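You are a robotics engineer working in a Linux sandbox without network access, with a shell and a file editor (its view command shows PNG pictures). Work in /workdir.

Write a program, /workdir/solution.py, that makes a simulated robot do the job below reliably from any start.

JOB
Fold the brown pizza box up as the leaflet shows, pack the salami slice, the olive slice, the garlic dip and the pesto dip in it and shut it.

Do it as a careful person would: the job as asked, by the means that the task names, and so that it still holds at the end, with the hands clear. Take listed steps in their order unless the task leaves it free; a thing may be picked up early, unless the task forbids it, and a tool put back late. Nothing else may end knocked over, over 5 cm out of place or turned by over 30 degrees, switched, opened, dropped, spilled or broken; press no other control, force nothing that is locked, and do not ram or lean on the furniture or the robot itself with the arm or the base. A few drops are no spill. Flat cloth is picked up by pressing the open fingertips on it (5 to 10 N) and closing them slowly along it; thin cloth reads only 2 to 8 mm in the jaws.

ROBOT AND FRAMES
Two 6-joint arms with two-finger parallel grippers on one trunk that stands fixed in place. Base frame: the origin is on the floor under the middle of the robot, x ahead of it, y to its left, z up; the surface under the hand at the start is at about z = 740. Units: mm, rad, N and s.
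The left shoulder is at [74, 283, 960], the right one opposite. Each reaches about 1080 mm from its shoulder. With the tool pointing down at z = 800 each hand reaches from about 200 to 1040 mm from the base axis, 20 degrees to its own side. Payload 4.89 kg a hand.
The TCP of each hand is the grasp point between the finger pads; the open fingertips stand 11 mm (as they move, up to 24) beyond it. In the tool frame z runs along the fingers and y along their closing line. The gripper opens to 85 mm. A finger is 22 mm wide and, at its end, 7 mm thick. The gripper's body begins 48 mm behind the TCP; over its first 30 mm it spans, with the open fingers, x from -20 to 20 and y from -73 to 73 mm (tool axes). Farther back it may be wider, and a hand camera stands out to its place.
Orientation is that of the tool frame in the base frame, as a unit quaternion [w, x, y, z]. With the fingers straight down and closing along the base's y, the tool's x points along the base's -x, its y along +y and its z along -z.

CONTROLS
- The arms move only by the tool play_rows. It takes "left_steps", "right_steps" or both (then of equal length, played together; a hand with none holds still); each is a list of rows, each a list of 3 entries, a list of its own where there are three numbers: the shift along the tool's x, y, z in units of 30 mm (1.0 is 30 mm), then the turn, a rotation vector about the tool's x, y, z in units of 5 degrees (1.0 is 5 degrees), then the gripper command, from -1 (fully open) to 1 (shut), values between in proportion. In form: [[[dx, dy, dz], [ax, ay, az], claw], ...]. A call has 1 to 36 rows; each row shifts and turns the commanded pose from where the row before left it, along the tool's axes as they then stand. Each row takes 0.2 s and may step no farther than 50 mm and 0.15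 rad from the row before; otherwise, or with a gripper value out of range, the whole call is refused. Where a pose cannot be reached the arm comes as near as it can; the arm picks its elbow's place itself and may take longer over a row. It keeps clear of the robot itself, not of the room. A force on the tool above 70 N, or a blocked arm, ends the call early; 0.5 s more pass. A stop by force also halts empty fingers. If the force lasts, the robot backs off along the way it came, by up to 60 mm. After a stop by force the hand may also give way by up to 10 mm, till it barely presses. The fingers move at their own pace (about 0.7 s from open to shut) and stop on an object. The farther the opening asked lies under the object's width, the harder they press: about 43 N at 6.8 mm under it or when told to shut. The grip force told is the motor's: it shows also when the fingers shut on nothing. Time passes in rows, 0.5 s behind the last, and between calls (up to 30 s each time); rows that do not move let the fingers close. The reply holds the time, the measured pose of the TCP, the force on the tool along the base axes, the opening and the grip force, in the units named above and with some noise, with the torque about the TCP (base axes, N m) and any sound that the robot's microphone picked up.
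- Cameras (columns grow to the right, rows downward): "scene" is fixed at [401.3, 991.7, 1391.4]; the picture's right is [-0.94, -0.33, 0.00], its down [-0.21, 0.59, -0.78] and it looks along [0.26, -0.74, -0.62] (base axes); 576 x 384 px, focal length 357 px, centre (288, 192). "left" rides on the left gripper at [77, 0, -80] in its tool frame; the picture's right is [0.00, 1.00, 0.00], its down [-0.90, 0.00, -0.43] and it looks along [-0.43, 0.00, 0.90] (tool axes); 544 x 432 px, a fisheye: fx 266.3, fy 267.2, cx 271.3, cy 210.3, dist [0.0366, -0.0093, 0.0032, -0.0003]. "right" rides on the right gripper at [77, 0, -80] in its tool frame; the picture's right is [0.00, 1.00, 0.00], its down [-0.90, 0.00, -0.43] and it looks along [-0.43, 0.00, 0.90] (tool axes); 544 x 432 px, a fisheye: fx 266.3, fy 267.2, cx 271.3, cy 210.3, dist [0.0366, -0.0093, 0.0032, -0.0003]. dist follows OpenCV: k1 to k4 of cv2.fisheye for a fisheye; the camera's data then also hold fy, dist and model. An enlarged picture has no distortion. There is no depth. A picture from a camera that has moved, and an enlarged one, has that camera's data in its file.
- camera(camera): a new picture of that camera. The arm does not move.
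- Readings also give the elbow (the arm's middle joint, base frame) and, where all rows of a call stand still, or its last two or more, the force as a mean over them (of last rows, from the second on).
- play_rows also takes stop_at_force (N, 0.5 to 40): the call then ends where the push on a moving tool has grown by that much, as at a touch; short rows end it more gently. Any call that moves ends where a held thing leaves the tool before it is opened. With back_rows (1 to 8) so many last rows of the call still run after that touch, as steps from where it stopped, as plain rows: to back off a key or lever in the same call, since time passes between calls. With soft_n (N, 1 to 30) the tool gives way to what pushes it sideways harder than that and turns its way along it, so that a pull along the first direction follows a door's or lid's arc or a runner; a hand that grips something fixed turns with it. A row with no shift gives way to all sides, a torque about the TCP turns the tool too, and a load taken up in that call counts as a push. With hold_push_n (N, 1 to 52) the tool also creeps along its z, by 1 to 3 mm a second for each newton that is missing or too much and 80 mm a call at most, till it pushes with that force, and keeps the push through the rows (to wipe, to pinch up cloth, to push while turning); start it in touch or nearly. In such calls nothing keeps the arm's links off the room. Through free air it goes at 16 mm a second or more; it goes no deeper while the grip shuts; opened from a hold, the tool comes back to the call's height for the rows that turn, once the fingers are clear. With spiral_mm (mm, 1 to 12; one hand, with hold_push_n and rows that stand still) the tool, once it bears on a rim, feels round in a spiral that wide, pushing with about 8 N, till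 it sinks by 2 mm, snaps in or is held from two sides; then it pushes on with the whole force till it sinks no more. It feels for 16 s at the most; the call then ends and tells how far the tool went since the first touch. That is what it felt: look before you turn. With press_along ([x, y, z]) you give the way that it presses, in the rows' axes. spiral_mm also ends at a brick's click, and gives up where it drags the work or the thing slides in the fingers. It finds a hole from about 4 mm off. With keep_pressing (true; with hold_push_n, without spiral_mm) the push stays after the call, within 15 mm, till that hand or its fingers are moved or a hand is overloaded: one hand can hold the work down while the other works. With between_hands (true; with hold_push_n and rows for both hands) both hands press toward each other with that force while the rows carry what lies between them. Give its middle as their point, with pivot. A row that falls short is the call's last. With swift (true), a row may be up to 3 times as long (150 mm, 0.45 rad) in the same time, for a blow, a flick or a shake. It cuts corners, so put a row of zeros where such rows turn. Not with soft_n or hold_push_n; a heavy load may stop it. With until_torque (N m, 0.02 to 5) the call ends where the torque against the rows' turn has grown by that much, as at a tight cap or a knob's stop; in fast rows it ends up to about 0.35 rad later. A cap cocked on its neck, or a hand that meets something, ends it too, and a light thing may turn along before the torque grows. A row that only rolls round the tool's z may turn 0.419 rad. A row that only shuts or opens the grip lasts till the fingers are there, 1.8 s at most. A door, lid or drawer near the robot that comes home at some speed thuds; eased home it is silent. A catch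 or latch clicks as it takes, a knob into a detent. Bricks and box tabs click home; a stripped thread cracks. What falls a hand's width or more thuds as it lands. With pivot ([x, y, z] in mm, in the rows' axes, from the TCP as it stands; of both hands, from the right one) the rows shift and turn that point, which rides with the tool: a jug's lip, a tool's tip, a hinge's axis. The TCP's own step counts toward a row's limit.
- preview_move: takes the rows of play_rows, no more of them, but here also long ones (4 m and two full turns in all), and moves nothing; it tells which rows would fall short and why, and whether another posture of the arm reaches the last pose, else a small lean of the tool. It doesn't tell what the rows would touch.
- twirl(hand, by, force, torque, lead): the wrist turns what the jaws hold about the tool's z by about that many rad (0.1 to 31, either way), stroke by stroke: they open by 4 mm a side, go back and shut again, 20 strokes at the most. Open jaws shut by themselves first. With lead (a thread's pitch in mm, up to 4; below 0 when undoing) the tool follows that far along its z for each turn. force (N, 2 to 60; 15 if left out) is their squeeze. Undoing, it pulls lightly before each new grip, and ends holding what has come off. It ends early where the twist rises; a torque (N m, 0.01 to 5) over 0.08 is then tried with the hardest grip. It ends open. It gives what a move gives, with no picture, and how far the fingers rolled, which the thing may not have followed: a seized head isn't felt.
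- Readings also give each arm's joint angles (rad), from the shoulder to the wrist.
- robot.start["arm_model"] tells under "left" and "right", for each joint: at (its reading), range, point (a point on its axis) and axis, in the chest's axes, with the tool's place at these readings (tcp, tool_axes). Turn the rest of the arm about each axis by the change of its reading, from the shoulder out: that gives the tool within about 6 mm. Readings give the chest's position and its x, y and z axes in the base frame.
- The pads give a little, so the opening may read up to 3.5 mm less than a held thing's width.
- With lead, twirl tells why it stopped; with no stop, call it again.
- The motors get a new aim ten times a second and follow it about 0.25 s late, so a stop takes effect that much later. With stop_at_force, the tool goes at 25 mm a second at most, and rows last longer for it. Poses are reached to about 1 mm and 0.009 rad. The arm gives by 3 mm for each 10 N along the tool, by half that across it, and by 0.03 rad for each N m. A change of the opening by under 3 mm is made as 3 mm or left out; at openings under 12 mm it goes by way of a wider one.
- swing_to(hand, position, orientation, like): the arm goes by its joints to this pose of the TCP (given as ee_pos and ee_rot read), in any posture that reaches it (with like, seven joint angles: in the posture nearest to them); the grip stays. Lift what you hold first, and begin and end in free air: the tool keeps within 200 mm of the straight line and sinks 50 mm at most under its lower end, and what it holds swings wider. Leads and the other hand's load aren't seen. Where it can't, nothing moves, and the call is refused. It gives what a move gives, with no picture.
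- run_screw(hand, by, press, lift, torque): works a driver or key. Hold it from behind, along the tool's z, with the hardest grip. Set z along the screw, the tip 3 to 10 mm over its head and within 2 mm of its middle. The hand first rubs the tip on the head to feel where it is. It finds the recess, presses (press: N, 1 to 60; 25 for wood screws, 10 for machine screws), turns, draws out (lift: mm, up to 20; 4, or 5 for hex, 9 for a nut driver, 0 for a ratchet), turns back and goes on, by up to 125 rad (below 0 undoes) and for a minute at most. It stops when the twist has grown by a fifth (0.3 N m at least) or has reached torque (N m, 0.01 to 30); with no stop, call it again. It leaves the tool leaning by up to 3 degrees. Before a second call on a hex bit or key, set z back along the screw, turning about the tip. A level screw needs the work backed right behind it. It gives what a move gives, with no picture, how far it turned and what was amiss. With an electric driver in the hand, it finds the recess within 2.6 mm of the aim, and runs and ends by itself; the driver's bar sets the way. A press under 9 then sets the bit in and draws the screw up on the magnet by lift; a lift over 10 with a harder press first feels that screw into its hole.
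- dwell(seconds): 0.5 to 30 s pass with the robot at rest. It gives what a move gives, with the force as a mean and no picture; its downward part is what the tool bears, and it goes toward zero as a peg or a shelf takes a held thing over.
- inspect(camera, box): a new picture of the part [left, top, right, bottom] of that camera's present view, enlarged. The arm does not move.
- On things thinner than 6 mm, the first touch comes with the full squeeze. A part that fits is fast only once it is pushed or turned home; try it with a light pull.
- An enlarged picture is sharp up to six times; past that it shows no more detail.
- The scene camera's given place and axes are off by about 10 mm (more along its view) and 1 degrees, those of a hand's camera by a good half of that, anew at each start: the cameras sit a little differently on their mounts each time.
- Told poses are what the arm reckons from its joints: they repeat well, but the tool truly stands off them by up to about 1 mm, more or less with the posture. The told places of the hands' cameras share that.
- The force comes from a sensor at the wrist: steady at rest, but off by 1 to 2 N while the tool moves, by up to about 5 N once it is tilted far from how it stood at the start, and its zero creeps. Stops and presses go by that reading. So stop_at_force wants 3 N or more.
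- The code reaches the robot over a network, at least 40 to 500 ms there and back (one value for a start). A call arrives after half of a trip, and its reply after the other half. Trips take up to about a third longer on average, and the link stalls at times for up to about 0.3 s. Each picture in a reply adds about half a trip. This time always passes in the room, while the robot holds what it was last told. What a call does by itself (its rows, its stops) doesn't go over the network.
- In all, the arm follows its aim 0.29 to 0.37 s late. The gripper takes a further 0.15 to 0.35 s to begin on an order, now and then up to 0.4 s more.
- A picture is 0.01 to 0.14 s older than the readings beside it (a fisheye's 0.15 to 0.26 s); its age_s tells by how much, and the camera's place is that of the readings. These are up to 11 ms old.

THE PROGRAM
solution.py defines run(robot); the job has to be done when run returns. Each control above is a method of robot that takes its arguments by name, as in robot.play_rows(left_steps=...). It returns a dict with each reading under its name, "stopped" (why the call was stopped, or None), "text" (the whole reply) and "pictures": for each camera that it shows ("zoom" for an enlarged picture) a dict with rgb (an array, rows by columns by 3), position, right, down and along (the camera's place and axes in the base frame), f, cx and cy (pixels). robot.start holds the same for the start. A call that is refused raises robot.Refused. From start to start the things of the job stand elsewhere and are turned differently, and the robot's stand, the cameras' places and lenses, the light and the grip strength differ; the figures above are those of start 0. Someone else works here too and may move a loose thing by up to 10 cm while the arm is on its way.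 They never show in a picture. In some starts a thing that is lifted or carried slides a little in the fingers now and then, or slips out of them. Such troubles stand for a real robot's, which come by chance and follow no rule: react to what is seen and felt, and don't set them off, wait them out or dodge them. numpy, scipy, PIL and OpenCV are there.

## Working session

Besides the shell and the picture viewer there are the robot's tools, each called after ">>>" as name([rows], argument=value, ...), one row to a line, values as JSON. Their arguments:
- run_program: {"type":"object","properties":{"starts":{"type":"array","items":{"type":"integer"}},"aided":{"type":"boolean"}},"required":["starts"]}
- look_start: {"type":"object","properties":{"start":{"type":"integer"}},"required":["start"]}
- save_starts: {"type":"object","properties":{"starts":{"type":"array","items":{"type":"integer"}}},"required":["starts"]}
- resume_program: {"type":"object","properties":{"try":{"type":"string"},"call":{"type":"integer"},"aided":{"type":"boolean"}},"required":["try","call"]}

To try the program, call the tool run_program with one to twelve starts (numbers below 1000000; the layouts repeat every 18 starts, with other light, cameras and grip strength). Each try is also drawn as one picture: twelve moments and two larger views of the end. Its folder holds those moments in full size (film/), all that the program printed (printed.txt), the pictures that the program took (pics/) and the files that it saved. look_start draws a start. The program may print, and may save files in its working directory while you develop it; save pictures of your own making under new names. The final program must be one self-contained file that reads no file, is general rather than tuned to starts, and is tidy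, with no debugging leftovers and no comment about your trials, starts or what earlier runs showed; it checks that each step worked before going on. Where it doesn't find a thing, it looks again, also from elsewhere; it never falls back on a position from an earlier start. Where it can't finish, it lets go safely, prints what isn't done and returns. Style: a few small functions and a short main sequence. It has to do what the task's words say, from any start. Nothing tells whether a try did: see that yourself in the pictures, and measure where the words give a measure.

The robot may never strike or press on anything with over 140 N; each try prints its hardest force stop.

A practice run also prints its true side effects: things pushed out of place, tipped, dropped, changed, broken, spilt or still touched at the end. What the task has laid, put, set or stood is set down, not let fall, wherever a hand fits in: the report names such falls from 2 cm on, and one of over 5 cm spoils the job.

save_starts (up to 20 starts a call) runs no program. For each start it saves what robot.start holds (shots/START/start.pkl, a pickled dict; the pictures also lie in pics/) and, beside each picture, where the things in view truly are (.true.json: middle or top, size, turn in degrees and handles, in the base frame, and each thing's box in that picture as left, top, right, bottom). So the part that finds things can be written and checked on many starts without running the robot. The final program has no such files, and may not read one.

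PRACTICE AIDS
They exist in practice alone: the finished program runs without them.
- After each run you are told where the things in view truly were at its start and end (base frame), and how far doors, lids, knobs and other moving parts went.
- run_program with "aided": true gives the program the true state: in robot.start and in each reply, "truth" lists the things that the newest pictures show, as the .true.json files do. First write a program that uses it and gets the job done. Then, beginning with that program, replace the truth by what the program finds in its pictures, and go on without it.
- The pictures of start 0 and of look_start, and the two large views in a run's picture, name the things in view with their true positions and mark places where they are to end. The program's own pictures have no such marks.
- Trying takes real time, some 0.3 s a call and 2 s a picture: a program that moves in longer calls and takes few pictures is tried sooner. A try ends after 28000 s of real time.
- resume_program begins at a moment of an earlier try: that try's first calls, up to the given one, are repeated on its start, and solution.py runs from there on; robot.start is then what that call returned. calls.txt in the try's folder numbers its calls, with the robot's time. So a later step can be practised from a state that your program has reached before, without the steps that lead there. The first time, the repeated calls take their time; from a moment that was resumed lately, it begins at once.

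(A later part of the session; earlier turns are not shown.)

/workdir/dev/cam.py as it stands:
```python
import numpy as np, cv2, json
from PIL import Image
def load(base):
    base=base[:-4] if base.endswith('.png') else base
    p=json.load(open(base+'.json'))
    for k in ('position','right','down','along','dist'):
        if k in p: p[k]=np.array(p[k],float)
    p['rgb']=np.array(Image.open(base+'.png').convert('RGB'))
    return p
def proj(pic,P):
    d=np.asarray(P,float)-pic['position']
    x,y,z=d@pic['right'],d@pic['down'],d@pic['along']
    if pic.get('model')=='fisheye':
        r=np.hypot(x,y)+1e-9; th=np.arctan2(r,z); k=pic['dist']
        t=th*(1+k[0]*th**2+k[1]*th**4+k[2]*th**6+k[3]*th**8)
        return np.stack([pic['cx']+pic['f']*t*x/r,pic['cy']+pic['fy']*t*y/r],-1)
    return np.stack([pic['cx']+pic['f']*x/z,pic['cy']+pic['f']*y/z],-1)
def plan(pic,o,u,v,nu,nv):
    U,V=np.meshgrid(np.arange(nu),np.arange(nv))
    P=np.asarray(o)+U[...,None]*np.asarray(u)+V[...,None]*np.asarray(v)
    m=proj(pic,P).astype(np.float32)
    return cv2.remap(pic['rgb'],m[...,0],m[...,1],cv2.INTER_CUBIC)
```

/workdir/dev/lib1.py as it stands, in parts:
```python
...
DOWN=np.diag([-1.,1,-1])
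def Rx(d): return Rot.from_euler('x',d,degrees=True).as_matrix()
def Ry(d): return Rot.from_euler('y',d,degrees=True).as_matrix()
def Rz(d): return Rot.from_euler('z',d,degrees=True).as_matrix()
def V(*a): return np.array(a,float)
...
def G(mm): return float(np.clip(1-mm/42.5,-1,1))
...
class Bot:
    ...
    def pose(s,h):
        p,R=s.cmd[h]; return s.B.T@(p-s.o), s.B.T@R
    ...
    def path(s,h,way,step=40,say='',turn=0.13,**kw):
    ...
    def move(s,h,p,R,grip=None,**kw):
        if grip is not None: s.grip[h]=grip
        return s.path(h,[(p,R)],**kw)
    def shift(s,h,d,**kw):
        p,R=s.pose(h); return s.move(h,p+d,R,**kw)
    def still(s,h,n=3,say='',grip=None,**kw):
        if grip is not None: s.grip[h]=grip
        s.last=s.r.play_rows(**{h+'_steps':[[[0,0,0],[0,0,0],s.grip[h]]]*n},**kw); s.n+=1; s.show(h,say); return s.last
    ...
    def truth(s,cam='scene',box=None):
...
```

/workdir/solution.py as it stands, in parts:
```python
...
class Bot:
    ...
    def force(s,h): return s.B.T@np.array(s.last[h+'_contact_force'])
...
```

>>> run_program(starts=[3], aided=true)

```text
start 3: the program ran to its end; ended at 42 s after 27 calls; force stops 0; side effects: pizza box back is still touched; picture: runs/006_start3/film.png
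truly, at the start (base frame, mm): brown pizza box middle [716.0, 199.0, 741.0], turned 0.0 degrees; salami slice middle [623.0, -218.0, 760.0], turned -64.0 degrees; brown pizza box inside top [716.0, 200.0, 743.0], turned 0.0 degrees; olive slice middle [696.0, -182.0, 760.0], turned -64.0 degrees; garlic dip middle [755.0, -113.0, 763.0], turned -64.0 degrees; pesto dip middle [822.0, -158.0, 763.0], turned -64.0 degrees; soap valve middle [648.0, -355.0, 752.0], turned -90.0 degrees; bristle head middle [578.0, -425.0, 759.0], turned -90.0 degrees; pump spring middle [678.0, -425.0, 753.0], turned -90.0 degrees; brown pizza box left side middle [599.0, 198.0, 741.0], turned to 0.0 degrees (shut 90.0, open 0.0); pump piston middle [748.0, -380.0, 754.0], turned -90.0 degrees; brown pizza box left front ear middle [600.0, 76.0, 741.0], turned to -0.0 degrees (shut 90.0, open 0.0); brown pizza box left back ear middle [599.0, 320.0, 741.0], turned to 0.0 degrees (shut 90.0, open 0.0); brown pizza box front wall middle [716.0, 77.0, 741.0], turned to -0.0 degrees (shut 90.0, open 0.0); serving board middle [712.0, -174.0, 745.0], turned -64.0 degrees; brown pizza box back wall middle [716.0, 320.0, 741.0], turned to -0.0 degrees (shut 90.0, open 0.0)
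truly, at the end (base frame, mm): brown pizza box middle [716.0, 198.0, 741.0], turned 0.0 degrees; salami slice middle [623.0, -218.0, 760.0], turned -64.0 degrees; brown pizza box inside top [716.0, 200.0, 743.0], turned 0.0 degrees; olive slice middle [696.0, -182.0, 760.0], turned -64.0 degrees; brown pizza box back wall middle [716.0, 320.0, 741.0], turned to -0.0 degrees (shut 90.0, open 0.0); brown pizza box left side middle [599.0, 198.0, 742.0], turned to 0.1 degrees (shut 90.0, open 0.0); brown pizza box right back ear middle [832.0, 319.0, 742.0], turned to 0.1 degrees (shut 90.0, open 0.0); brown pizza box left back ear middle [599.0, 319.0, 742.0], turned to 0.2 degrees (shut 90.0, open 0.0); brown pizza box lid middle [716.0, 436.0, 742.0], turned to 0.3 degrees (shut 90.0, open 0.0); brown pizza box left front ear middle [600.0, 75.0, 742.0], turned to 0.0 degrees (shut 90.0, open 0.0); brown pizza box right side middle [833.0, 198.0, 742.0], turned to 0.0 degrees (shut 90.0, open 0.0); brown pizza box right lid wing middle [822.0, 440.0, 742.0], turned to 0.0 degrees (shut 90.0, open 0.0); brown pizza box left lid wing middle [609.0, 439.0, 742.0], turned to 0.0 degrees (shut 90.0, open 0.0); brown pizza box front wall middle [716.0, 76.0, 742.0], turned to -0.0 degrees (shut 90.0, open 0.0); brown pizza box wall top middle [716.0, 48.0, 742.0], turned to -0.0 degrees (shut 90.0, open 0.0); brown pizza box inner wall middle [716.0, 20.0, 742.0], turned to -0.0 degrees (shut 90.0, open 0.0)
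truly, parts that move: brown pizza box left side turns from 90 (shut) to 0 (open) degrees: 0 at the start, 0 to 0.1 on the way, 0.1 at the end; brown pizza box left front ear turns from 90 (shut) to 0 (open) degrees: -0 at the start, -0 to 0.1 on the way, 0 at the end; brown pizza box left back ear turns from 90 (shut) to 0 (open) degrees: 0 at the start, 0 to 0.2 on the way, 0.2 at the end; brown pizza box front wall turns from 90 (shut) to 0 (open) degrees: -0 at the start, -0 to -0 on the way, -0 at the end; brown pizza box back wall turns from 90 (shut) to 0 (open) degrees: -0 at the start, -0 to -0 on the way, -0 at the end; brown pizza box right back ear turns from 90 (shut) to 0 (open) degrees: 0 at the start, 0 to 0.1 on the way, 0.1 at the end; brown pizza box lid turns from 90 (shut) to 0 (open) degrees: 0 at the start, 0 to 0.3 on the way, 0.3 at the end; brown pizza box right side turns from 90 (shut) to 0 (open) degrees: 0 at the start, 0 to 0 on the way, 0 at the end
1  l [  0.2 114.6  80.3] d [ 0.2 -0.4  0.3] F [-0.9 -2.6 -0.1] op 85.0 | [-1.  -0.2 -0.2] 
2  l [  0.4 114.6  30.2] d [ 0.4 -0.4  0.2] F [-1.  -1.8  0.3] op 85.0 | [-0.9 -0.5 -0.3] 
3 touch l [  0.7 115.   16.6] d [0. 0. 0.] F [-0.6 -1.4  1.1] op 85.0 | [-1.  -0.4 -0.1] TOUCH
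4  l [  0.9 114.2  15.7] d [ 0.2 -0.8 -0.9] F [-5.6  6.6 27.1] op 85.8 | [-1.1 -0.2 -0.1] 
5  r [-165.7  -20.4  120.7] d [-0.7 -0.4  0.7] F [ 0.2 -0.6 -0.3] op 0.0 | [-6.2  6.  30.1] 
6  r [-153.5   -0.5   36. ] d [-0.5 -0.5  1. ] F [-0.2 -0.2  0.3] op 0.0 | [-6.5  5.7 31.2] 
7 touch r [-153.8    0.    24.3] d [0. 0. 0.] F [ 1.1 -0.3  2.1] op 0.0 | [-6.   5.9 30.1] TOUCH
8  r [-153.3    0.1   24.3] d [0.5 0.1 0. ] F [-0.8 -0.2  1.8] op 0.0 | [-6.   5.9 30.1] 
9  r [-153.8   -0.1   24.7] d [ 0.  -0.1 -0.6] F [-0.3 -0.5  0.4] op 0.0 | [-5.9  6.  29.9] 
10 edge r [-144.4   -0.4   27. ] d [0. 0. 0.] F [2.1 0.3 2.8] op 0.0 | [-5.8  5.7 29.7] TOUCH
11  r [-144.5   -0.4   27. ] d [-0.1  0.   0. ] F [1.7 0.3 3.4] op 0.0 | [-5.7  5.8 29.9] 
12  r [-144.5   -0.4   26.9] d [-1.1  0.  -0.1] F [0.4 0.4 3.6] op 0.0 | [-5.8  5.9 30. ] 
13   T box[716. 198. 741.] y0.0 t0
14 arc10 r [-144.1   -0.7   33.6] d [-1.4 -0.3 -1.7] F [-0.3 -0.4 -0.2] op 0.0 | [-5.7  6.  30.1] 
15   T box[716. 198. 741.] y0.0 t0
16 arc25 r [-140.7   -0.4   45.9] d [-1.8  0.  -1.4] F [-0.7 -0.3 -0.7] op 0.0 | [-5.9  5.7 29.9] 
17   T box[716. 198. 741.] y0.0 t0
18 arc50 r [-127.7   -0.4   62. ] d [-1.4  0.  -1.8] F [-1.1 -0.3 -1. ] op 0.0 | [-5.6  5.5 30. ] 
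19   T box[716. 198. 741.] y0.0 t0
20 arc90 r [-97.3  -0.7  73.3] d [-1.9 -0.3 -1.7] F [-0.4 -0.3  0.2] op 0.0 | [-5.5  5.5 30. ] 
21   T box[716. 198. 741.] y0.0 t0
22 arc120 r [-73.   -0.4  66.7] d [-1.6  0.  -1.9] F [-0.5 -0.6  0.3] op 0.0 | [-5.6  5.2 30.1] 
23   T box[716. 198. 741.] y0.0 t0
24  r [-102.9   -0.6  106.2] d [-1.5 -0.2 -2.4] F [-0.3 -0.3 -0.4] op 0.0 | [-4.3  5.3 29.3] 
25   T box[716. 198. 741.] y0.0 t0
26   T box[716. 198. 741.] y0.0 t0
```

```bash
cd /workdir; cat dev/lib1.py > solution.py; cat >> dev/lib1.py <<'E'
def proj(pic,P):
    d=np.asarray(P,float)-pic['position']
    x,y,z=d@pic['right'],d@pic['down'],d@pic['along']
    if pic.get('model')=='fisheye':
        r=np.hypot(x,y)+1e-9; th=np.arctan2(r,z); k=pic['dist']
        t=th*(1+k[0]*th**2+k[1]*th**4+k[2]*th**6+k[3]*th**8)
        return np.stack([pic['cx']+pic['f']*t*x/r,pic['cy']+pic['fy']*t*y/r],-1)
    return np.stack([pic['cx']+pic['f']*x/z,pic['cy']+pic['f']*y/z],-1)
E
cat dev/lib1.py > solution.py; cat >> solution.py <<'E'
def run(robot):
    b=Bot(robot,[716,199,740])
    RL=Rx(-55)@Rz(-90)@DOWN
    b.move('left',[-20,200,190],RL,grip=-1)
    for R,g in ((Rz(90)@DOWN,1),(Rz(90)@DOWN,G(40)),(Rz(90)@DOWN,-1),(DOWN,1)):
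        b.move('right',[-20,-30,180],R,grip=g)
        b.still('right',n=5)
        pic=robot.camera(camera='left')['pictures']['left']
        u=proj(pic,b.o+[-20,-30,215]); print(u,pic['position'])
        robot.inspect(camera='left',box=[int(u[0]-75),int(u[1]-75),int(u[0]+75),int(u[1]+75)])
    robot.camera(camera='scene')
E
```

```text
(no output)
```

>>> run_program(starts=[3])

```text
start 3: the program ran to its end; ended at 22 s after 18 calls; force stops 0; side effects: none; picture: runs/007_start3/film.png
truly, at the start (base frame, mm): brown pizza box middle [716.0, 199.0, 741.0], turned 0.0 degrees; salami slice middle [623.0, -218.0, 760.0], turned -64.0 degrees; brown pizza box inside top [716.0, 200.0, 743.0], turned 0.0 degrees; olive slice middle [696.0, -182.0, 760.0], turned -64.0 degrees; garlic dip middle [755.0, -113.0, 763.0], turned -64.0 degrees; pesto dip middle [822.0, -158.0, 763.0], turned -64.0 degrees; soap valve middle [648.0, -355.0, 752.0], turned -90.0 degrees; bristle head middle [578.0, -425.0, 759.0], turned -90.0 degrees; pump spring middle [678.0, -425.0, 753.0], turned -90.0 degrees; brown pizza box left side middle [599.0, 198.0, 741.0], turned to 0.0 degrees (shut 90.0, open 0.0); pump piston middle [748.0, -380.0, 754.0], turned -90.0 degrees; brown pizza box left front ear middle [600.0, 76.0, 741.0], turned to -0.0 degrees (shut 90.0, open 0.0); brown pizza box left back ear middle [599.0, 320.0, 741.0], turned to 0.0 degrees (shut 90.0, open 0.0); brown pizza box front wall middle [716.0, 77.0, 741.0], turned to -0.0 degrees (shut 90.0, open 0.0); serving board middle [712.0, -174.0, 745.0], turned -64.0 degrees; brown pizza box back wall middle [716.0, 320.0, 741.0], turned to -0.0 degrees (shut 90.0, open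 0.0)
truly, at the end (base frame, mm): brown pizza box middle [716.0, 199.0, 741.0], turned 0.0 degrees; salami slice middle [623.0, -218.0, 760.0], turned -64.0 degrees; brown pizza box inside top [716.0, 200.0, 743.0], turned 0.0 degrees; olive slice middle [696.0, -182.0, 760.0], turned -64.0 degrees; garlic dip middle [755.0, -113.0, 763.0], turned -64.0 degrees; pesto dip middle [822.0, -158.0, 763.0], turned -64.0 degrees; brown pizza box lid middle [715.0, 437.0, 741.0], turned to 0.0 degrees (shut 90.0, open 0.0); brown pizza box front wall middle [716.0, 77.0, 741.0], turned to -0.0 degrees (shut 90.0, open 0.0); brown pizza box left side middle [599.0, 198.0, 741.0], turned to 0.0 degrees (shut 90.0, open 0.0); brown pizza box back wall middle [716.0, 320.0, 741.0], turned to -0.0 degrees (shut 90.0, open 0.0); brown pizza box left lid wing middle [609.0, 440.0, 741.0], turned to 0.0 degrees (shut 90.0, open 0.0); brown pizza box wall top middle [716.0, 49.0, 741.0], turned to -0.0 degrees (shut 90.0, open 0.0); brown pizza box left front ear middle [600.0, 76.0, 741.0], turned to -0.0 degrees (shut 90.0, open 0.0); brown pizza box right side middle [832.0, 199.0, 741.0], turned to 0.0 degrees (shut 90.0, open 0.0); brown pizza box left back ear middle [599.0, 320.0, 741.0], turned to 0.0 degrees (shut 90.0, open 0.0); brown pizza box right lid wing middle [822.0, 441.0, 741.0], turned to 0.0 degrees (shut 90.0, open 0.0)
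truly, parts that move: brown pizza box left side turns from 90 (shut) to 0 (open) degrees: 0 at the start, 0 to 0 on the way, 0 at the end; brown pizza box left front ear turns from 90 (shut) to 0 (open) degrees: -0 at the start, -0 to -0 on the way, -0 at the end; brown pizza box left back ear turns from 90 (shut) to 0 (open) degrees: 0 at the start, 0 to 0 on the way, 0 at the end; brown pizza box front wall turns from 90 (shut) to 0 (open) degrees: -0 at the start, -0 to -0 on the way, -0 at the end; brown pizza box back wall turns from 90 (shut) to 0 (open) degrees: -0 at the start, -0 to -0 on the way, -0 at the end; brown pizza box lid turns from 90 (shut) to 0 (open) degrees: 0 at the start, 0 to 0 on the way, 0 at the end; brown pizza box left lid wing turns from 90 (shut) to 0 (open) degrees: 0 at the start, 0 to 0 on the way, 0 at the end; brown pizza box right lid wing turns from 90 (shut) to 0 (open) degrees: 0 at the start, 0 to 0 on the way, 0 at the end
1  l [-19.6 199.7 191.1] d [ 0.4 -0.3  1.1] F [-1.  -4.1 -0.3] op 85.0 | [-0.9 -0.2  0. ] 
2  r [-20.  -30.1 179.2] d [ 0.  -0.1 -0.8] F [-0.8 -0.3  0.5] op 0.0 | [-1.5 -4.5 -0.6] 
3  r [-19.6 -30.5 179.4] d [ 0.4 -0.5 -0.6] F [-0.6  0.1 -0.1] op 0.0 | [-1.2 -4.2 -0.2] 
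[271.  287.2] [696.3 508.7 915. ]
4  r [-19.6 -30.5 179.4] d [ 0.4 -0.5 -0.6] F [-0.4  0.   0.4] op 39.9 | [-1.3 -4.   0. ] 
5  r [-19.6 -30.5 179.4] d [ 0.4 -0.5 -0.6] F [-0.3  0.   0.2] op 39.9 | [-1.4 -4.4  0. ] 
[271.  287.2] [696.3 508.8 915. ]
6  r [-19.6 -30.5 179.4] d [ 0.4 -0.5 -0.6] F [-0.3 -0.2  0.3] op 85.0 | [-1.4 -4.3 -0.3] 
7  r [-19.6 -30.5 179.4] d [ 0.4 -0.5 -0.6] F [-0.5  0.   0.1] op 85.0 | [-1.2 -4.1 -0.2] 
[271.  287.2] [696.3 508.8 915. ]
8  r [-19.6 -30.5 179.1] d [ 0.4 -0.5 -0.9] F [ 0.  -0.2 -0.2] op 0.0 | [-1.2 -4.1 -0.1] 
9  r [-19.6 -30.5 179.1] d [ 0.4 -0.5 -0.9] F [ 0.  -0.3 -0.2] op 0.0 | [-1.3 -4.4 -0.2] 
[271.  287.2] [696.3 508.8 915. ]
```

```bash
cd /workdir; python3 - <<'E'
import sys,glob; sys.path.insert(0,'dev')
from cam import *
S=3.0
outs=[]
for f in sorted(glob.glob('runs/007_start3/pics/*zoom.png')):
    p=load(f)
    o=plan(p,[716-19.6-80,199-30.5,740+179.4+120],[1/S,0,0],[0,0,-1/S],int(160*S),int(160*S))
    o=(255*(o/255.)**0.5).astype(np.uint8)
    for z in range(-30,120,10):
        cv2.line(o,(0,int((120-z)*S)),(10,int((120-z)*S)),(255,255,0)); cv2.putText(o,str(z),(12,int((120-z)*S)+4),0,0.35,(255,255,0))
    for x in range(-70,80,10):
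        cv2.line(o,(int((80+x)*S),470),(int((80+x)*S),480),(255,255,0)); cv2.putText(o,str(x),(int((80+x)*S)-8,466),0,0.3,(255,255,0))
    outs.append(o)
Image.fromarray(np.vstack([np.hstack(outs[:2]),np.hstack(outs[2:])])).save('dev/m.png')
E
```

```text
(no output)
```

View /workdir/dev/m.png

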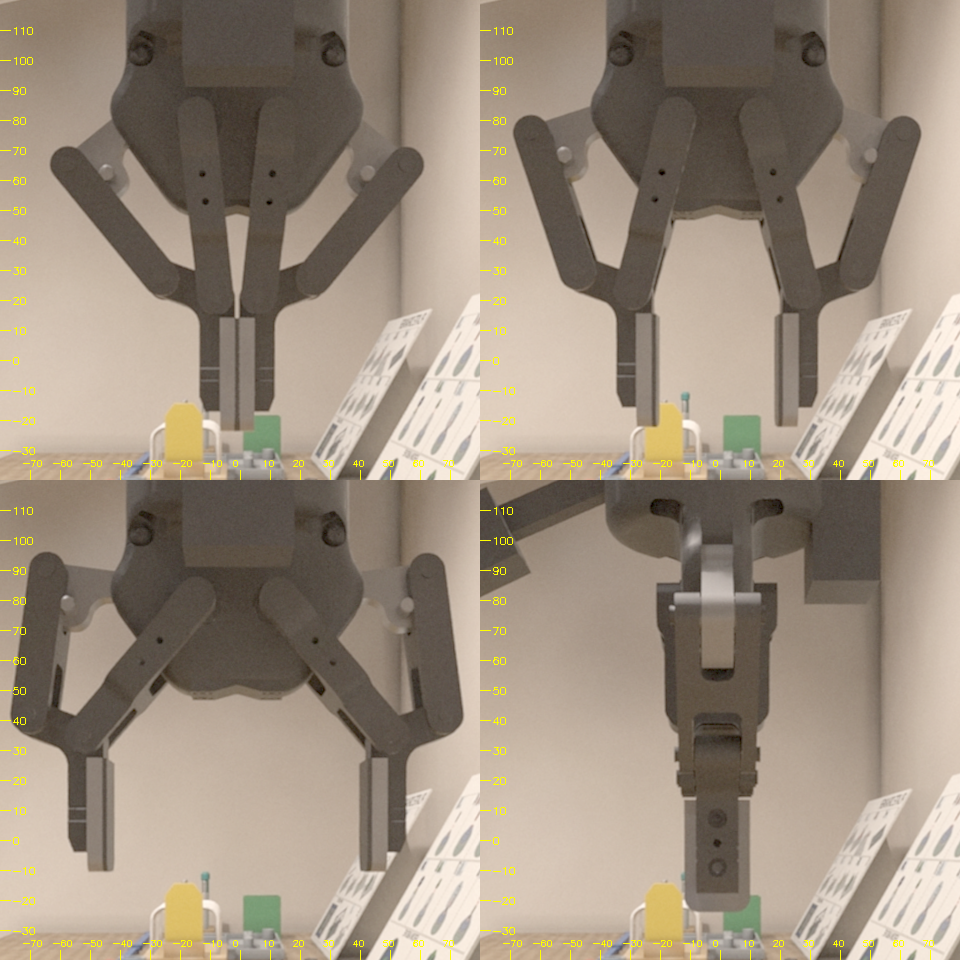

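```bash
cd /workdir
cat dev/lib1.py > solution.py; cat >> solution.py <<'E'
def run(robot):
    b=Bot(robot,[716,199,740])
    RL=Rx(-20)@Rz(-90)@DOWN
    b.move('left',[0,115,80],RL,grip=-1)
    b.move('left',[0,115,22],RL)
    b.shift('left',[0,0,-30],stop_at_force=5,say='touch')
    b.still('left',hold_push_n=30,keep_pressing=True)
    RR=Ry(-5)@Rz(90)@DOWN
    b.move('right',[-105,-30,120],RR,grip=-1)
    b.move('right',[-105,-30,22],RR)
    b.shift('right',[0,0,-20],stop_at_force=3,say='touch')
    b.shift('right',[15,0,0],stop_at_force=4,say='edge')
    b.shift('right',[1,0,0])
    p,R=b.pose('right')
    b.truth('left')
    for a0,a1 in ((0,10),(10,25),(25,50),(50,90),(90,120)):
        way=[(p+[48-48*np.cos(a),0,48*np.sin(a)],R) for a in np.radians(np.arange(a0+5,a1+1,5))]
        b.path('right',way,say=f'arc{a1}')
        b.truth('left')
    b.shift('right',[-20,0,40])
    b.truth('left')
    b.last=robot.dwell(seconds=10)
    b.truth('left')
E
```

```text
(no output)
```

>>> run_program(starts=[3], aided=true)

```text
start 3: the program ran to its end; ended at 38 s after 24 calls; force stops 0; side effects: pizza box back is still touched; picture: runs/008_start3/film.png
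truly, at the start (base frame, mm): brown pizza box middle [716.0, 199.0, 741.0], turned 0.0 degrees; salami slice middle [623.0, -218.0, 760.0], turned -64.0 degrees; brown pizza box inside top [716.0, 200.0, 743.0], turned 0.0 degrees; olive slice middle [696.0, -182.0, 760.0], turned -64.0 degrees; garlic dip middle [755.0, -113.0, 763.0], turned -64.0 degrees; pesto dip middle [822.0, -158.0, 763.0], turned -64.0 degrees; soap valve middle [648.0, -355.0, 752.0], turned -90.0 degrees; bristle head middle [578.0, -425.0, 759.0], turned -90.0 degrees; pump spring middle [678.0, -425.0, 753.0], turned -90.0 degrees; brown pizza box left side middle [599.0, 198.0, 741.0], turned to 0.0 degrees (shut 90.0, open 0.0); pump piston middle [748.0, -380.0, 754.0], turned -90.0 degrees; brown pizza box left front ear middle [600.0, 76.0, 741.0], turned to -0.0 degrees (shut 90.0, open 0.0); brown pizza box left back ear middle [599.0, 320.0, 741.0], turned to 0.0 degrees (shut 90.0, open 0.0); brown pizza box front wall middle [716.0, 77.0, 741.0], turned to -0.0 degrees (shut 90.0, open 0.0); serving board middle [712.0, -174.0, 745.0], turned -64.0 degrees; brown pizza box back wall middle [716.0, 320.0, 741.0], turned to -0.0 degrees (shut 90.0, open 0.0)
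truly, at the end (base frame, mm): brown pizza box middle [716.0, 198.0, 741.0], turned 0.0 degrees; salami slice middle [623.0, -218.0, 760.0], turned -64.0 degrees; brown pizza box inside top [716.0, 200.0, 743.0], turned 0.0 degrees; olive slice middle [696.0, -182.0, 760.0], turned -64.0 degrees; brown pizza box back wall middle [716.0, 320.0, 741.0], turned to -0.0 degrees (shut 90.0, open 0.0); brown pizza box right back ear middle [833.0, 319.0, 742.0], turned to 0.1 degrees (shut 90.0, open 0.0); brown pizza box left side middle [600.0, 198.0, 742.0], turned to 0.1 degrees (shut 90.0, open 0.0); brown pizza box left back ear middle [600.0, 319.0, 742.0], turned to 0.1 degrees (shut 90.0, open 0.0); brown pizza box lid middle [716.0, 436.0, 742.0], turned to 0.3 degrees (shut 90.0, open 0.0); brown pizza box front wall middle [717.0, 76.0, 742.0], turned to -0.0 degrees (shut 90.0, open 0.0); brown pizza box left front ear middle [600.0, 75.0, 742.0], turned to -0.0 degrees (shut 90.0, open 0.0); brown pizza box wall top middle [717.0, 48.0, 742.0], turned to -0.0 degrees (shut 90.0, open 0.0); brown pizza box right side middle [833.0, 198.0, 742.0], turned to 0.0 degrees (shut 90.0, open 0.0); brown pizza box right lid wing middle [823.0, 440.0, 742.0], turned to 0.0 degrees (shut 90.0, open 0.0); brown pizza box left lid wing middle [609.0, 439.0, 742.0], turned to 0.0 degrees (shut 90.0, open 0.0); brown pizza box inner wall middle [717.0, 20.0, 742.0], turned to -0.0 degrees (shut 90.0, open 0.0)
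truly, parts that move: brown pizza box left side turns from 90 (shut) to 0 (open) degrees: 0 at the start, 0 to 0.1 on the way, 0.1 at the end; brown pizza box left front ear turns from 90 (shut) to 0 (open) degrees: -0 at the start, -0 to -0 on the way, -0 at the end; brown pizza box left back ear turns from 90 (shut) to 0 (open) degrees: 0 at the start, 0 to 0.1 on the way, 0.1 at the end; brown pizza box front wall turns from 90 (shut) to 0 (open) degrees: -0 at the start, -0 to -0 on the way, -0 at the end; brown pizza box back wall turns from 90 (shut) to 0 (open) degrees: -0 at the start, -0 to -0 on the way, -0 at the end; brown pizza box right back ear turns from 90 (shut) to 0 (open) degrees: 0 at the start, 0 to 0.1 on the way, 0.1 at the end; brown pizza box lid turns from 90 (shut) to 0 (open) degrees: 0 at the start, 0 to 0.3 on the way, 0.3 at the end; brown pizza box right side turns from 90 (shut) to 0 (open) degrees: 0 at the start, 0 to 0 on the way, 0 at the end
1  l [  0.2 114.6  80.3] d [ 0.2 -0.4  0.3] F [-0.9 -2.6 -0.1] op 85.0 | [-1.  -0.2 -0.2] 
2  l [ -0.5 114.1  21.8] d [-0.5 -0.9 -0.2] F [-1.  -2.   0.3] op 85.0 | [-0.6 -0.6  0.2] 
3 touch l [ -0.1 114.6  16.6] d [0. 0. 0.] F [-0.8 -1.7  1.4] op 85.0 | [-0.6 -0.6  0.5] TOUCH
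4  l [  1.2 113.7  15.6] d [ 1.3 -0.9 -1. ] F [-6.   4.4 28.1] op 86.1 | [-0.8 -0.3  0.3] 
5  r [-105.2  -30.   119.4] d [-0.2  0.  -0.6] F [-0.2 -0.5 -0.3] op 85.0 | [-5.5  5.  30.2] 
6  r [-105.   -30.1   22.7] d [ 0.  -0.1  0.7] F [ 0.  -0.4  0.3] op 85.0 | [-6.   6.  30.5] 
7 touch r [-105.9  -30.2   14.9] d [0. 0. 0.] F [ 0.7 -1.   2.1] op 85.0 | [-5.6  5.9 29.8] TOUCH
8 edge r [-102.4  -30.5   15.1] d [0. 0. 0.] F [ 1.4 -0.9  1.2] op 85.0 | [-5.2  5.5 29.6] TOUCH
9  r [-102.   -30.3   15.1] d [-0.6  0.2  0. ] F [-0.5 -0.3  1.3] op 85.0 | [-5.3  5.6 29.8] 
10   T box[716. 198. 741.] y0.0 t0
11 arc10 r [-100.6  -30.5   22.8] d [ 0.1  0.  -0.6] F [-0.1 -0.3 -0.4] op 85.0 | [-5.4  5.8 30. ] 
12   T box[716. 198. 741.] y0.0 t0
13 arc25 r [-96.3 -30.3  34.7] d [ 0.6  0.2 -0.7] F [-0.2 -0.6 -0.4] op 85.0 | [-5.1  5.5 29.8] 
14   T box[716. 198. 741.] y0.0 t0
15 arc50 r [-83.6 -30.1  50.6] d [ 0.7  0.4 -1.3] F [-0.6  0.  -0.2] op 85.0 | [-5.3  5.5 29.9] 
16   T box[716. 198. 741.] y0.0 t0
17 arc90 r [-52.9 -30.2  62.5] d [ 0.5  0.3 -0.6] F [-0.3 -0.2  0.1] op 85.0 | [-5.2  5.5 30. ] 
18   T box[716. 198. 741.] y0.0 t0
19 arc120 r [-29.3 -30.8  56.5] d [ 0.1 -0.3 -0.2] F [-1.3 -0.1  0. ] op 85.0 | [-5.1  5.4 30. ] 
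20   T box[716. 198. 741.] y0.0 t0
21  r [-49.6 -30.4  95.8] d [-0.2  0.1 -0.9] F [ 0.5 -0.8  0.1] op 85.0 | [-4.4  5.6 29.5] 
22   T box[716. 198. 741.] y0.0 t0
23   T box[716. 198. 741.] y0.0 t0
```

```bash
cd /workdir; python3 - <<'E'
s=open('solution.py').read()
s=s.replace("""    b.shift('right',[15,0,0],stop_at_force=4,say='edge')
    b.shift('right',[1,0,0])
""","""    b.shift('right',[5,0,1])
    for i in range(10):
        b.shift('right',[1,0,0])
        if b.force('right')[0]<-6: break
""")
open('solution.py','w').write(s)
E
```

```text
(no output)
```

>>> run_program(starts=[3], aided=true)

```text
start 3: the program ran to its end; ended at 47 s after 33 calls; force stops 0; side effects: pizza box back is still touched; picture: runs/009_start3/film.png
truly, at the start (base frame, mm): brown pizza box middle [716.0, 199.0, 741.0], turned 0.0 degrees; salami slice middle [623.0, -218.0, 760.0], turned -64.0 degrees; brown pizza box inside top [716.0, 200.0, 743.0], turned 0.0 degrees; olive slice middle [696.0, -182.0, 760.0], turned -64.0 degrees; garlic dip middle [755.0, -113.0, 763.0], turned -64.0 degrees; pesto dip middle [822.0, -158.0, 763.0], turned -64.0 degrees; soap valve middle [648.0, -355.0, 752.0], turned -90.0 degrees; bristle head middle [578.0, -425.0, 759.0], turned -90.0 degrees; pump spring middle [678.0, -425.0, 753.0], turned -90.0 degrees; brown pizza box left side middle [599.0, 198.0, 741.0], turned to 0.0 degrees (shut 90.0, open 0.0); pump piston middle [748.0, -380.0, 754.0], turned -90.0 degrees; brown pizza box left front ear middle [600.0, 76.0, 741.0], turned to -0.0 degrees (shut 90.0, open 0.0); brown pizza box left back ear middle [599.0, 320.0, 741.0], turned to 0.0 degrees (shut 90.0, open 0.0); brown pizza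 box front wall middle [716.0, 77.0, 741.0], turned to -0.0 degrees (shut 90.0, open 0.0); serving board middle [712.0, -174.0, 745.0], turned -64.0 degrees; brown pizza box back wall middle [716.0, 320.0, 741.0], turned to -0.0 degrees (shut 90.0, open 0.0)
truly, at the end (base frame, mm): brown pizza box middle [716.0, 198.0, 741.0], turned 0.0 degrees; salami slice middle [623.0, -218.0, 760.0], turned -64.0 degrees; brown pizza box inside top [716.0, 200.0, 743.0], turned 0.0 degrees; olive slice middle [696.0, -182.0, 760.0], turned -64.0 degrees; brown pizza box back wall middle [716.0, 320.0, 741.0], turned to -0.0 degrees (shut 90.0, open 0.0); brown pizza box right back ear middle [832.0, 320.0, 742.0], turned to 0.1 degrees (shut 90.0, open 0.0); brown pizza box left back ear middle [599.0, 319.0, 742.0], turned to 0.1 degrees (shut 90.0, open 0.0); brown pizza box lid middle [716.0, 436.0, 742.0], turned to 0.3 degrees (shut 90.0, open 0.0); brown pizza box left side middle [599.0, 198.0, 742.0], turned to 0.1 degrees (shut 90.0, open 0.0); brown pizza box front wall middle [716.0, 76.0, 742.0], turned to -0.0 degrees (shut 90.0, open 0.0); brown pizza box left front ear middle [600.0, 75.0, 742.0], turned to -0.0 degrees (shut 90.0, open 0.0); brown pizza box wall top middle [716.0, 48.0, 742.0], turned to -0.0 degrees (shut 90.0, open 0.0); brown pizza box right side middle [833.0, 198.0, 742.0], turned to 0.0 degrees (shut 90.0, open 0.0); brown pizza box right lid wing middle [822.0, 440.0, 742.0], turned to 0.0 degrees (shut 90.0, open 0.0); brown pizza box left lid wing middle [609.0, 440.0, 742.0], turned to 0.0 degrees (shut 90.0, open 0.0); brown pizza box inner wall middle [717.0, 20.0, 742.0], turned to -0.0 degrees (shut 90.0, open 0.0)
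truly, parts that move: brown pizza box left side turns from 90 (shut) to 0 (open) degrees: 0 at the start, 0 to 0.1 on the way, 0.1 at the end; brown pizza box left front ear turns from 90 (shut) to 0 (open) degrees: -0 at the start, -0 to -0 on the way, -0 at the end; brown pizza box left back ear turns from 90 (shut) to 0 (open) degrees: 0 at the start, 0 to 0.1 on the way, 0.1 at the end; brown pizza box front wall turns from 90 (shut) to 0 (open) degrees: -0 at the start, -0 to -0 on the way, -0 at the end; brown pizza box back wall turns from 90 (shut) to 0 (open) degrees: -0 at the start, -0 to -0 on the way, -0 at the end; brown pizza box right back ear turns from 90 (shut) to 0 (open) degrees: 0 at the start, 0 to 0.1 on the way, 0.1 at the end; brown pizza box lid turns from 90 (shut) to 0 (open) degrees: 0 at the start, 0 to 0.3 on the way, 0.3 at the end; brown pizza box right side turns from 90 (shut) to 0 (open) degrees: 0 at the start, 0 to 0 on the way, 0 at the end
3] d [ 0.  -0.8  0.3] F [-1.1 -2.4  0.2] op 85.0 | [-0.3 -0.1 -0.3] 
2  l [  0.2 114.4  22.3] d [ 0.2 -0.6  0.3] F [-1.1 -1.7  0.5] op 85.0 | [-0.5 -0.1 -0.1] 
3 touch l [  0.3 114.6  16.6] d [0. 0. 0.] F [-0.5 -1.4  1.3] op 85.0 | [-0.5 -0.4  0.1] TOUCH
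4  l [  1.2 113.8  15.7] d [ 0.9 -0.8 -0.9] F [-7.1  5.8 27.6] op 86.1 | [-0.7 -0.5  0.1] 
5  r [-104.5  -30.9  119.8] d [ 0.5 -0.9 -0.2] F [-0.1  0.2  0. ] op 85.0 | [-5.9  6.4 30.4] 
6  r [-103.9  -31.8   22.5] d [ 1.1 -1.8  0.5] F [ 0.1 -0.1 -0.1] op 85.0 | [-5.6  6.1 29.8] 
7 touch r [-104.1  -30.9   15.1] d [0. 0. 0.] F [-0.5  0.1  1.1] op 85.0 | [-5.5  5.8 29.8] TOUCH
8  r [-99.1 -30.8  15.9] d [ 0.   0.1 -0.2] F [-1.1 -0.8  1.2] op 85.0 | [-5.3  5.9 30. ] 
9  r [-99.1 -30.4  15.9] d [-1.   0.5 -0.2] F [-2.2 -0.8 -0.4] op 85.0 | [-5.4  5.9 30.1] 
10  r [-97.6 -30.2  17.8] d [-0.5  0.7  1.7] F [-2.  -0.8  2.9] op 85.0 | [-5.   5.9 29.7] 
11  r [-96.9 -30.   17.9] d [-0.8  0.9  1.8] F [-1.7 -0.5  2.9] op 85.0 | [-5.   5.8 29.8] 
12  r [-95.8 -29.5  17.8] d [-0.7  1.4  1.7] F [-2.  -0.5  3. ] op 85.0 | [-4.9  5.9 29.8] 
13  r [-94.2 -29.8  18.2] d [-0.1  1.1  2.1] F [-1.9  0.3  2.5] op 85.0 | [-4.8  5.6 29.8] 
14  r [-93.7 -30.   17.9] d [-0.6  0.9  1.8] F [-2.6 -0.8  3.9] op 85.0 | [-5.   5.7 29.7] 
15  r [-92.4 -30.2  17.9] d [-0.3  0.7  1.8] F [-1.9  0.1  2.8] op 85.0 | [-5.   5.8 29.8] 
16  r [-92.  -30.   17.7] d [-0.9  0.9  1.6] F [-2.9 -0.3  4.2] op 85.0 | [-4.8  5.8 29.6] 
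17  r [-91.3 -30.1  17.7] d [-1.2  0.8  1.6] F [-1.8 -0.5  3. ] op 85.0 | [-4.5  5.5 29.8] 
18  r [-89.7 -30.5  17.9] d [-0.6  0.4  1.8] F [-1.7  0.8  2.7] op 85.0 | [-4.7  5.6 29.8] 
19   T box[716. 198. 741.] y0.0 t0
20 arc10 r [-88.5 -30.3  23.7] d [-0.1  0.6 -0.7] F [-0.4  0.  -0.8] op 85.0 | [-5.   5.5 29.9] 
21   T box[716. 198. 741.] y0.0 t0
22 arc25 r [-85.3 -30.5  36.2] d [-0.7  0.4 -0.2] F [-0.2 -0.2 -0.3] op 85.0 | [-4.9  5.2 30.1] 
23   T box[716. 198. 741.] y0.0 t0
24 arc50 r [-72.4 -30.   52.3] d [-0.4  0.9 -0.6] F [-0.4 -0.7 -1.2] op 85.0 | [-4.9  5.4 29.9] 
25   T box[716. 198. 741.] y0.0 t0
26 arc90 r [-41.3 -29.8  64.1] d [-0.2  1.1  0. ] F [-0.2 -0.5 -0.7] op 85.0 | [-4.7  5.4 30.3] 
27   T box[716. 198. 741.] y0.0 t0
28 arc120 r [-17.1 -30.3  57. ] d [ 0.   0.6 -0.7] F [-0.4  0.   0. ] op 85.0 | [-4.2  5.  29.1] 
29   T box[716. 198. 741.] y0.0 t0
30  r [-37.  -30.4  97.5] d [ 0.1  0.5 -0.2] F [-0.5 -0.5 -0.5] op 85.0 | [-4.   5.  29.3] 
31   T box[716. 198. 741.] y0.0 t0
32   T box[716. 198. 741.] y0.0 t0
```

```bash
cd /workdir; cat dev/lib1.py > solution.py; cat >> solution.py <<'E'
def run(robot):
    b=Bot(robot,[716,199,740])
    RL=Rx(-20)@Rz(-90)@DOWN
    b.move('left',[0,115,80],RL,grip=-1)
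    b.move('left',[0,115,22],RL)
    b.shift('left',[0,0,-30],stop_at_force=5,say='touch')
    b.still('left',hold_push_n=35,keep_pressing=True)
    b.move('right',[-105,-30,120],Rz(90)@DOWN,grip=-1)
    for tilt in (3,10,20):
        print('TILT',tilt)
        RR=Ry(-tilt)@Rz(90)@DOWN
        off=Ry(-tilt)@V(-42.5,0,-11)
        b.move('right',V(-144,-30,10)-off,RR)
        b.shift('right',[0,0,-20],stop_at_force=3,say='touch')
        b.shift('right',[4,0,-1.5])
        for i in range(5):
            b.shift('right',[1.5,0,0])
            if b.force('right')[0]<-9: break
        for i in range(3):
            b.shift('right',[0.5,0,2])
        b.shift('right',[1.5,0,6])
        r=b.truth('left')
        b.shift('right',[-15,0,10])
E
```

```text
(no output)
```

>>> run_program(starts=[3], aided=true)

```text
start 3: the program ran to its end; ended at 49 s after 45 calls; force stops 0; side effects: pizza box back is still touched; picture: runs/010_start3/film.png
truly, at the start (base frame, mm): brown pizza box middle [716.0, 199.0, 741.0], turned 0.0 degrees; salami slice middle [623.0, -218.0, 760.0], turned -64.0 degrees; brown pizza box inside top [716.0, 200.0, 743.0], turned 0.0 degrees; olive slice middle [696.0, -182.0, 760.0], turned -64.0 degrees; garlic dip middle [755.0, -113.0, 763.0], turned -64.0 degrees; pesto dip middle [822.0, -158.0, 763.0], turned -64.0 degrees; soap valve middle [648.0, -355.0, 752.0], turned -90.0 degrees; bristle head middle [578.0, -425.0, 759.0], turned -90.0 degrees; pump spring middle [678.0, -425.0, 753.0], turned -90.0 degrees; brown pizza box left side middle [599.0, 198.0, 741.0], turned to 0.0 degrees (shut 90.0, open 0.0); pump piston middle [748.0, -380.0, 754.0], turned -90.0 degrees; brown pizza box left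 front ear middle [600.0, 76.0, 741.0], turned to -0.0 degrees (shut 90.0, open 0.0); brown pizza box left back ear middle [599.0, 320.0, 741.0], turned to 0.0 degrees (shut 90.0, open 0.0); brown pizza box front wall middle [716.0, 77.0, 741.0], turned to -0.0 degrees (shut 90.0, open 0.0); serving board middle [712.0, -174.0, 745.0], turned -64.0 degrees; brown pizza box back wall middle [716.0, 320.0, 741.0], turned to -0.0 degrees (shut 90.0, open 0.0)
truly, at the end (base frame, mm): brown pizza box middle [723.0, 197.0, 742.0], turned 1.0 degrees; brown pizza box inside top [723.0, 199.0, 743.0], turned 1.0 degrees; brown pizza box back wall middle [720.0, 319.0, 741.0], turned to 0.1 degrees (shut 90.0, open 0.0); brown pizza box left side middle [606.0, 194.0, 742.0], turned to 0.8 degrees (shut 90.0, open 0.0); brown pizza box left front ear middle [609.0, 72.0, 742.0], turned to -0.0 degrees (shut 90.0, open 0.0); brown pizza box left back ear middle [603.0, 315.0, 742.0], turned to 1.1 degrees (shut 90.0, open 0.0); brown pizza box right back ear middle [836.0, 321.0, 742.0], turned to 1.2 degrees (shut 90.0, open 0.0); brown pizza box lid middle [717.0, 435.0, 742.0], turned to 0.3 degrees (shut 90.0, open 0.0); brown pizza box front wall middle [726.0, 75.0, 742.0], turned to -0.1 degrees (shut 90.0, open 0.0); brown pizza box right side middle [839.0, 200.0, 742.0], turned to 0.1 degrees (shut 90.0, open 0.0); brown pizza box left lid wing middle [610.0, 436.0, 742.0], turned to 0.0 degrees (shut 90.0, open 0.0); brown pizza box right lid wing middle [823.0, 441.0, 742.0], turned to 0.0 degrees (shut 90.0, open 0.0); brown pizza box wall top middle [726.0, 47.0, 742.0], turned to -0.0 degrees (shut 90.0, open 0.0); brown pizza box inner wall middle [727.0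, 19.0, 742.0], turned to -0.0 degrees (shut 90.0, open 0.0); brown pizza box lid flap middle [714.0, 547.0, 743.0], turned to -0.0 degrees (shut 90.0, open 0.0); brown pizza box right front ear middle [842.0, 77.0, 742.0], turned to -0.0 degrees (shut 90.0, open 0.0)
truly, parts that move: brown pizza box left side turns from 90 (shut) to 0 (open) degrees: 0 at the start, 0 to 4.7 on the way, 0.8 at the end; brown pizza box left front ear turns from 90 (shut) to 0 (open) degrees: -0 at the start, -0 to -0 on the way, -0 at the end; brown pizza box left back ear turns from 90 (shut) to 0 (open) degrees: 0 at the start, 0 to 2.3 on the way, 1.1 at the end; brown pizza box front wall turns from 90 (shut) to 0 (open) degrees: -0 at the start, -0.2 to -0 on the way, -0.1 at the end; brown pizza box back wall turns from 90 (shut) to 0 (open) degrees: -0 at the start, -0 to 2.6 on the way, 0.1 at the end; brown pizza box right back ear turns from 90 (shut) to 0 (open) degrees: 0 at the start, 0 to 2.5 on the way, 1.2 at the end; brown pizza box lid turns from 90 (shut) to 0 (open) degrees: 0 at the start, 0 to 0.3 on the way, 0.3 at the end; brown pizza box right side turns from 90 (shut) to 0 (open) degrees: 0 at the start, 0 to 0.1 on the way, 0.1 at the end
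 F [ 0.  -1.  -0.1] op 85.0 | [-5.1  4.1 36.3] 
19 touch r [-103.1  -29.8   19.1] d [0. 0. 0.] F [ 0.5 -0.2  1. ] op 85.0 | [-4.7  3.7 36.1] TOUCH
20  r [-99.8 -29.5  18.9] d [-0.7  0.3  1.3] F [-2.2 -0.5  2.6] op 85.0 | [-4.6  3.9 36.1] 
21  r [-98.1 -29.3  19. ] d [-0.5  0.5  1.4] F [-2.2 -0.8  3.8] op 85.0 | [-4.7  3.9 36.1] 
22  r [-97.1 -29.6  19.1] d [-1.   0.2  1.5] F [-2.5 -1.2  3.4] op 85.0 | [-4.6  4.3 36.4] 
23  r [-95.9 -28.9  18.9] d [-1.3  0.9  1.3] F [-3.9 -0.2  4.2] op 85.0 | [-4.5  3.7 36. ] 
24  r [-95.6 -28.9  18.7] d [-2.5  0.9  1.1] F [-7.4 -0.2  4.6] op 85.8 | [-4.3  4.  35.5] 
25  r [-95.5 -28.8  18.6] d [-3.9  1.   1. ] F [-9.7 -2.7  5.5] op 85.8 | [-4.4  3.9 35.6] 
26  r [-95.1 -29.3  18.6] d [-4.   0.5 -1. ] F [-9.9 -1.5  2.6] op 85.8 | [-3.5  3.6 35.7] 
27  r [-94.5 -29.6  19.3] d [-3.9  0.2 -2.3] F [-8.7 -2.  -0.7] op 85.8 | [-3.2  3.4 35.7] 
28  r [-94.3 -30.1  21.3] d [-4.2 -0.3 -2.3] F [-8.8 -1.3 -1.4] op 85.0 | [-3.1  3.  35.5] 
29  r [-92.5 -30.3  27.4] d [-3.9 -0.5 -2.2] F [-8.9 -2.4 -1.6] op 85.8 | [-2.5  2.2 35.3] 
30   T BW=3 LBE=2 LS=5 RBE=2 box[723. 197. 746.] y1.0 t3
31  r [-103.8  -29.8   38.8] d [-0.2  0.  -0.8] F [ 0.1  0.2 -0.8] op 85.0 | [-2.6  1.8 35. ] 
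TILT 20
32  r [-108.9  -30.    34.1] d [-1.1  0.  -0.8] F [ 0.2 -0.4  0.1] op 85.0 | [-2.4  1.4 35.4] 
33 touch r [-108.1  -30.    27. ] d [0. 0. 0.] F [-0.3  0.6  0.3] op 85.0 | [-3.   2.  35.6] TOUCH
34  r [-105.   -29.7   26.7] d [-0.9  0.3  1.2] F [-2.4  0.   2.5] op 85.0 | [-3.   1.9 35.5] 
35  r [-103.5  -29.6   26.7] d [-0.9  0.4  1.2] F [-2.9 -0.4  3.4] op 85.0 | [-3.   1.9 35.3] 
36  r [-102.   -29.7   26.7] d [-0.9  0.3  1.2] F [-3.2 -0.5  4.1] op 85.0 | [-3.   2.  35.3] 
37  r [-100.4  -29.7   26.6] d [-0.8  0.3  1.1] F [-4.1  0.2  4.1] op 85.0 | [-3.   2.1 35.2] 
38  r [-98.9 -29.6  26.5] d [-0.8  0.4  1. ] F [-3.6  0.   3.9] op 85.0 | [-3.   1.8 35.4] 
39  r [-97.6 -29.6  26.6] d [-1.   0.4  1.1] F [-2.9 -0.9  3.9] op 85.0 | [-3.   2.  35.3] 
40  r [-96.7 -29.8  27.1] d [-0.6  0.2 -0.4] F [-1.5 -0.9 -0.7] op 85.0 | [-3.1  1.9 35.6] 
41  r [-96.8 -29.7  29.6] d [-1.2  0.3  0.1] F [-3.1 -0.4 -1.2] op 85.0 | [-3.1  1.7 35.7] 
42  r [-96.4 -29.8  30.9] d [-1.3  0.2 -0.6] F [-3.2 -0.4 -1.9] op 85.0 | [-2.9  1.7 35.1] 
43  r [-93.7 -29.7  37.7] d [-0.1  0.3  0.2] F [ 0.2  0.1 -0.6] op 85.0 | [-3.   1.5 35.5] 
44   T LBE=1 LS=1 RBE=1 box[723. 197. 742.] y1.0 t0
45  r [-109.3  -29.9   46.9] d [-0.7  0.1 -0.6] F [ 0.  -0.3 -0.8] op 85.0 | [-2.6  1.5 35.1]
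```

```bash
cd /workdir; sed -n 5,21p runs/010_start3/printed.txt
```

```text
5  r [-106.   -29.8  120.7] d [-1.   0.2  0.7] F [-0.7 -0.3 -0.6] op 85.0 | [-4.9  7.2 33.9] 
TILT 3
6  r [-102.5  -30.4   23.6] d [-0.4 -0.4  0.4] F [ 0.2 -0.6 -0.1] op 85.0 | [-5.1  7.8 34.4] 
7 touch r [-102.5  -30.7   13.6] d [0. 0. 0.] F [ 1.2 -0.4  1.5] op 85.0 | [-4.8  7.6 34.1] TOUCH
8  r [-99.6 -30.3  13.5] d [-1.1  0.4  1.4] F [-2.5 -1.1  4.8] op 85.0 | [-4.5  7.7 34. ] 
9  r [-98.6 -30.1  13.4] d [-1.6  0.6  1.3] F [-4.2 -1.6  4.2] op 85.0 | [-4.7  7.6 34.1] 
10  r [-98.4 -30.1  13.2] d [-2.9  0.6  1.1] F [-7.8 -0.6  4.4] op 85.8 | [-4.3  7.4 34. ] 
11  r [-98.2 -30.2  13.1] d [-4.2  0.5  1. ] F [-10.   -3.    5.4] op 85.8 | [-4.1  7.2 33.6] 
12  r [-96.6 -31.3  13.3] d [-3.1 -0.6 -0.8] F [-8.9 -2.7  2.3] op 85.8 | [-4.1  6.1 33.9] 
13  r [-96.7 -31.3  14.3] d [-3.7 -0.6 -1.8] F [-7.4 -3.5 -0.4] op 85.0 | [-4.   5.8 33.8] 
14  r [-95.8 -31.3  15.9] d [-3.3 -0.6 -2.2] F [-8.9 -4.5 -1.1] op 85.0 | [-3.7  5.6 33.5] 
15  r [-94.1 -31.4  22. ] d [-3.1 -0.7 -2.1] F [-8.4 -3.7 -1.1] op 85.8 | [-3.1  4.7 33.2] 
16   T BW=2 LBE=2 LS=4 RBE=2 box[720. 198. 745.] y1.0 t2
17  r [-105.7  -30.5   33.9] d [ 0.3  0.2 -0.2] F [ 0.1 -0.8 -0.3] op 85.0 | [-3.6  4.3 33.9] 
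TILT 10
18  r [-103.6  -30.1   27.1] d [ 0.5 -0.1 -1.1] F [ 0.  -1.  -0.1] op 85.0 | [-5.1  4.1 36.3] 
19 touch r [-103.1  -29.8   19.1] d [0. 0. 0.] F [ 0.5 -0.2  1. ] op 85.0 | [-4.7  3.7 36.1] TOUCH
```

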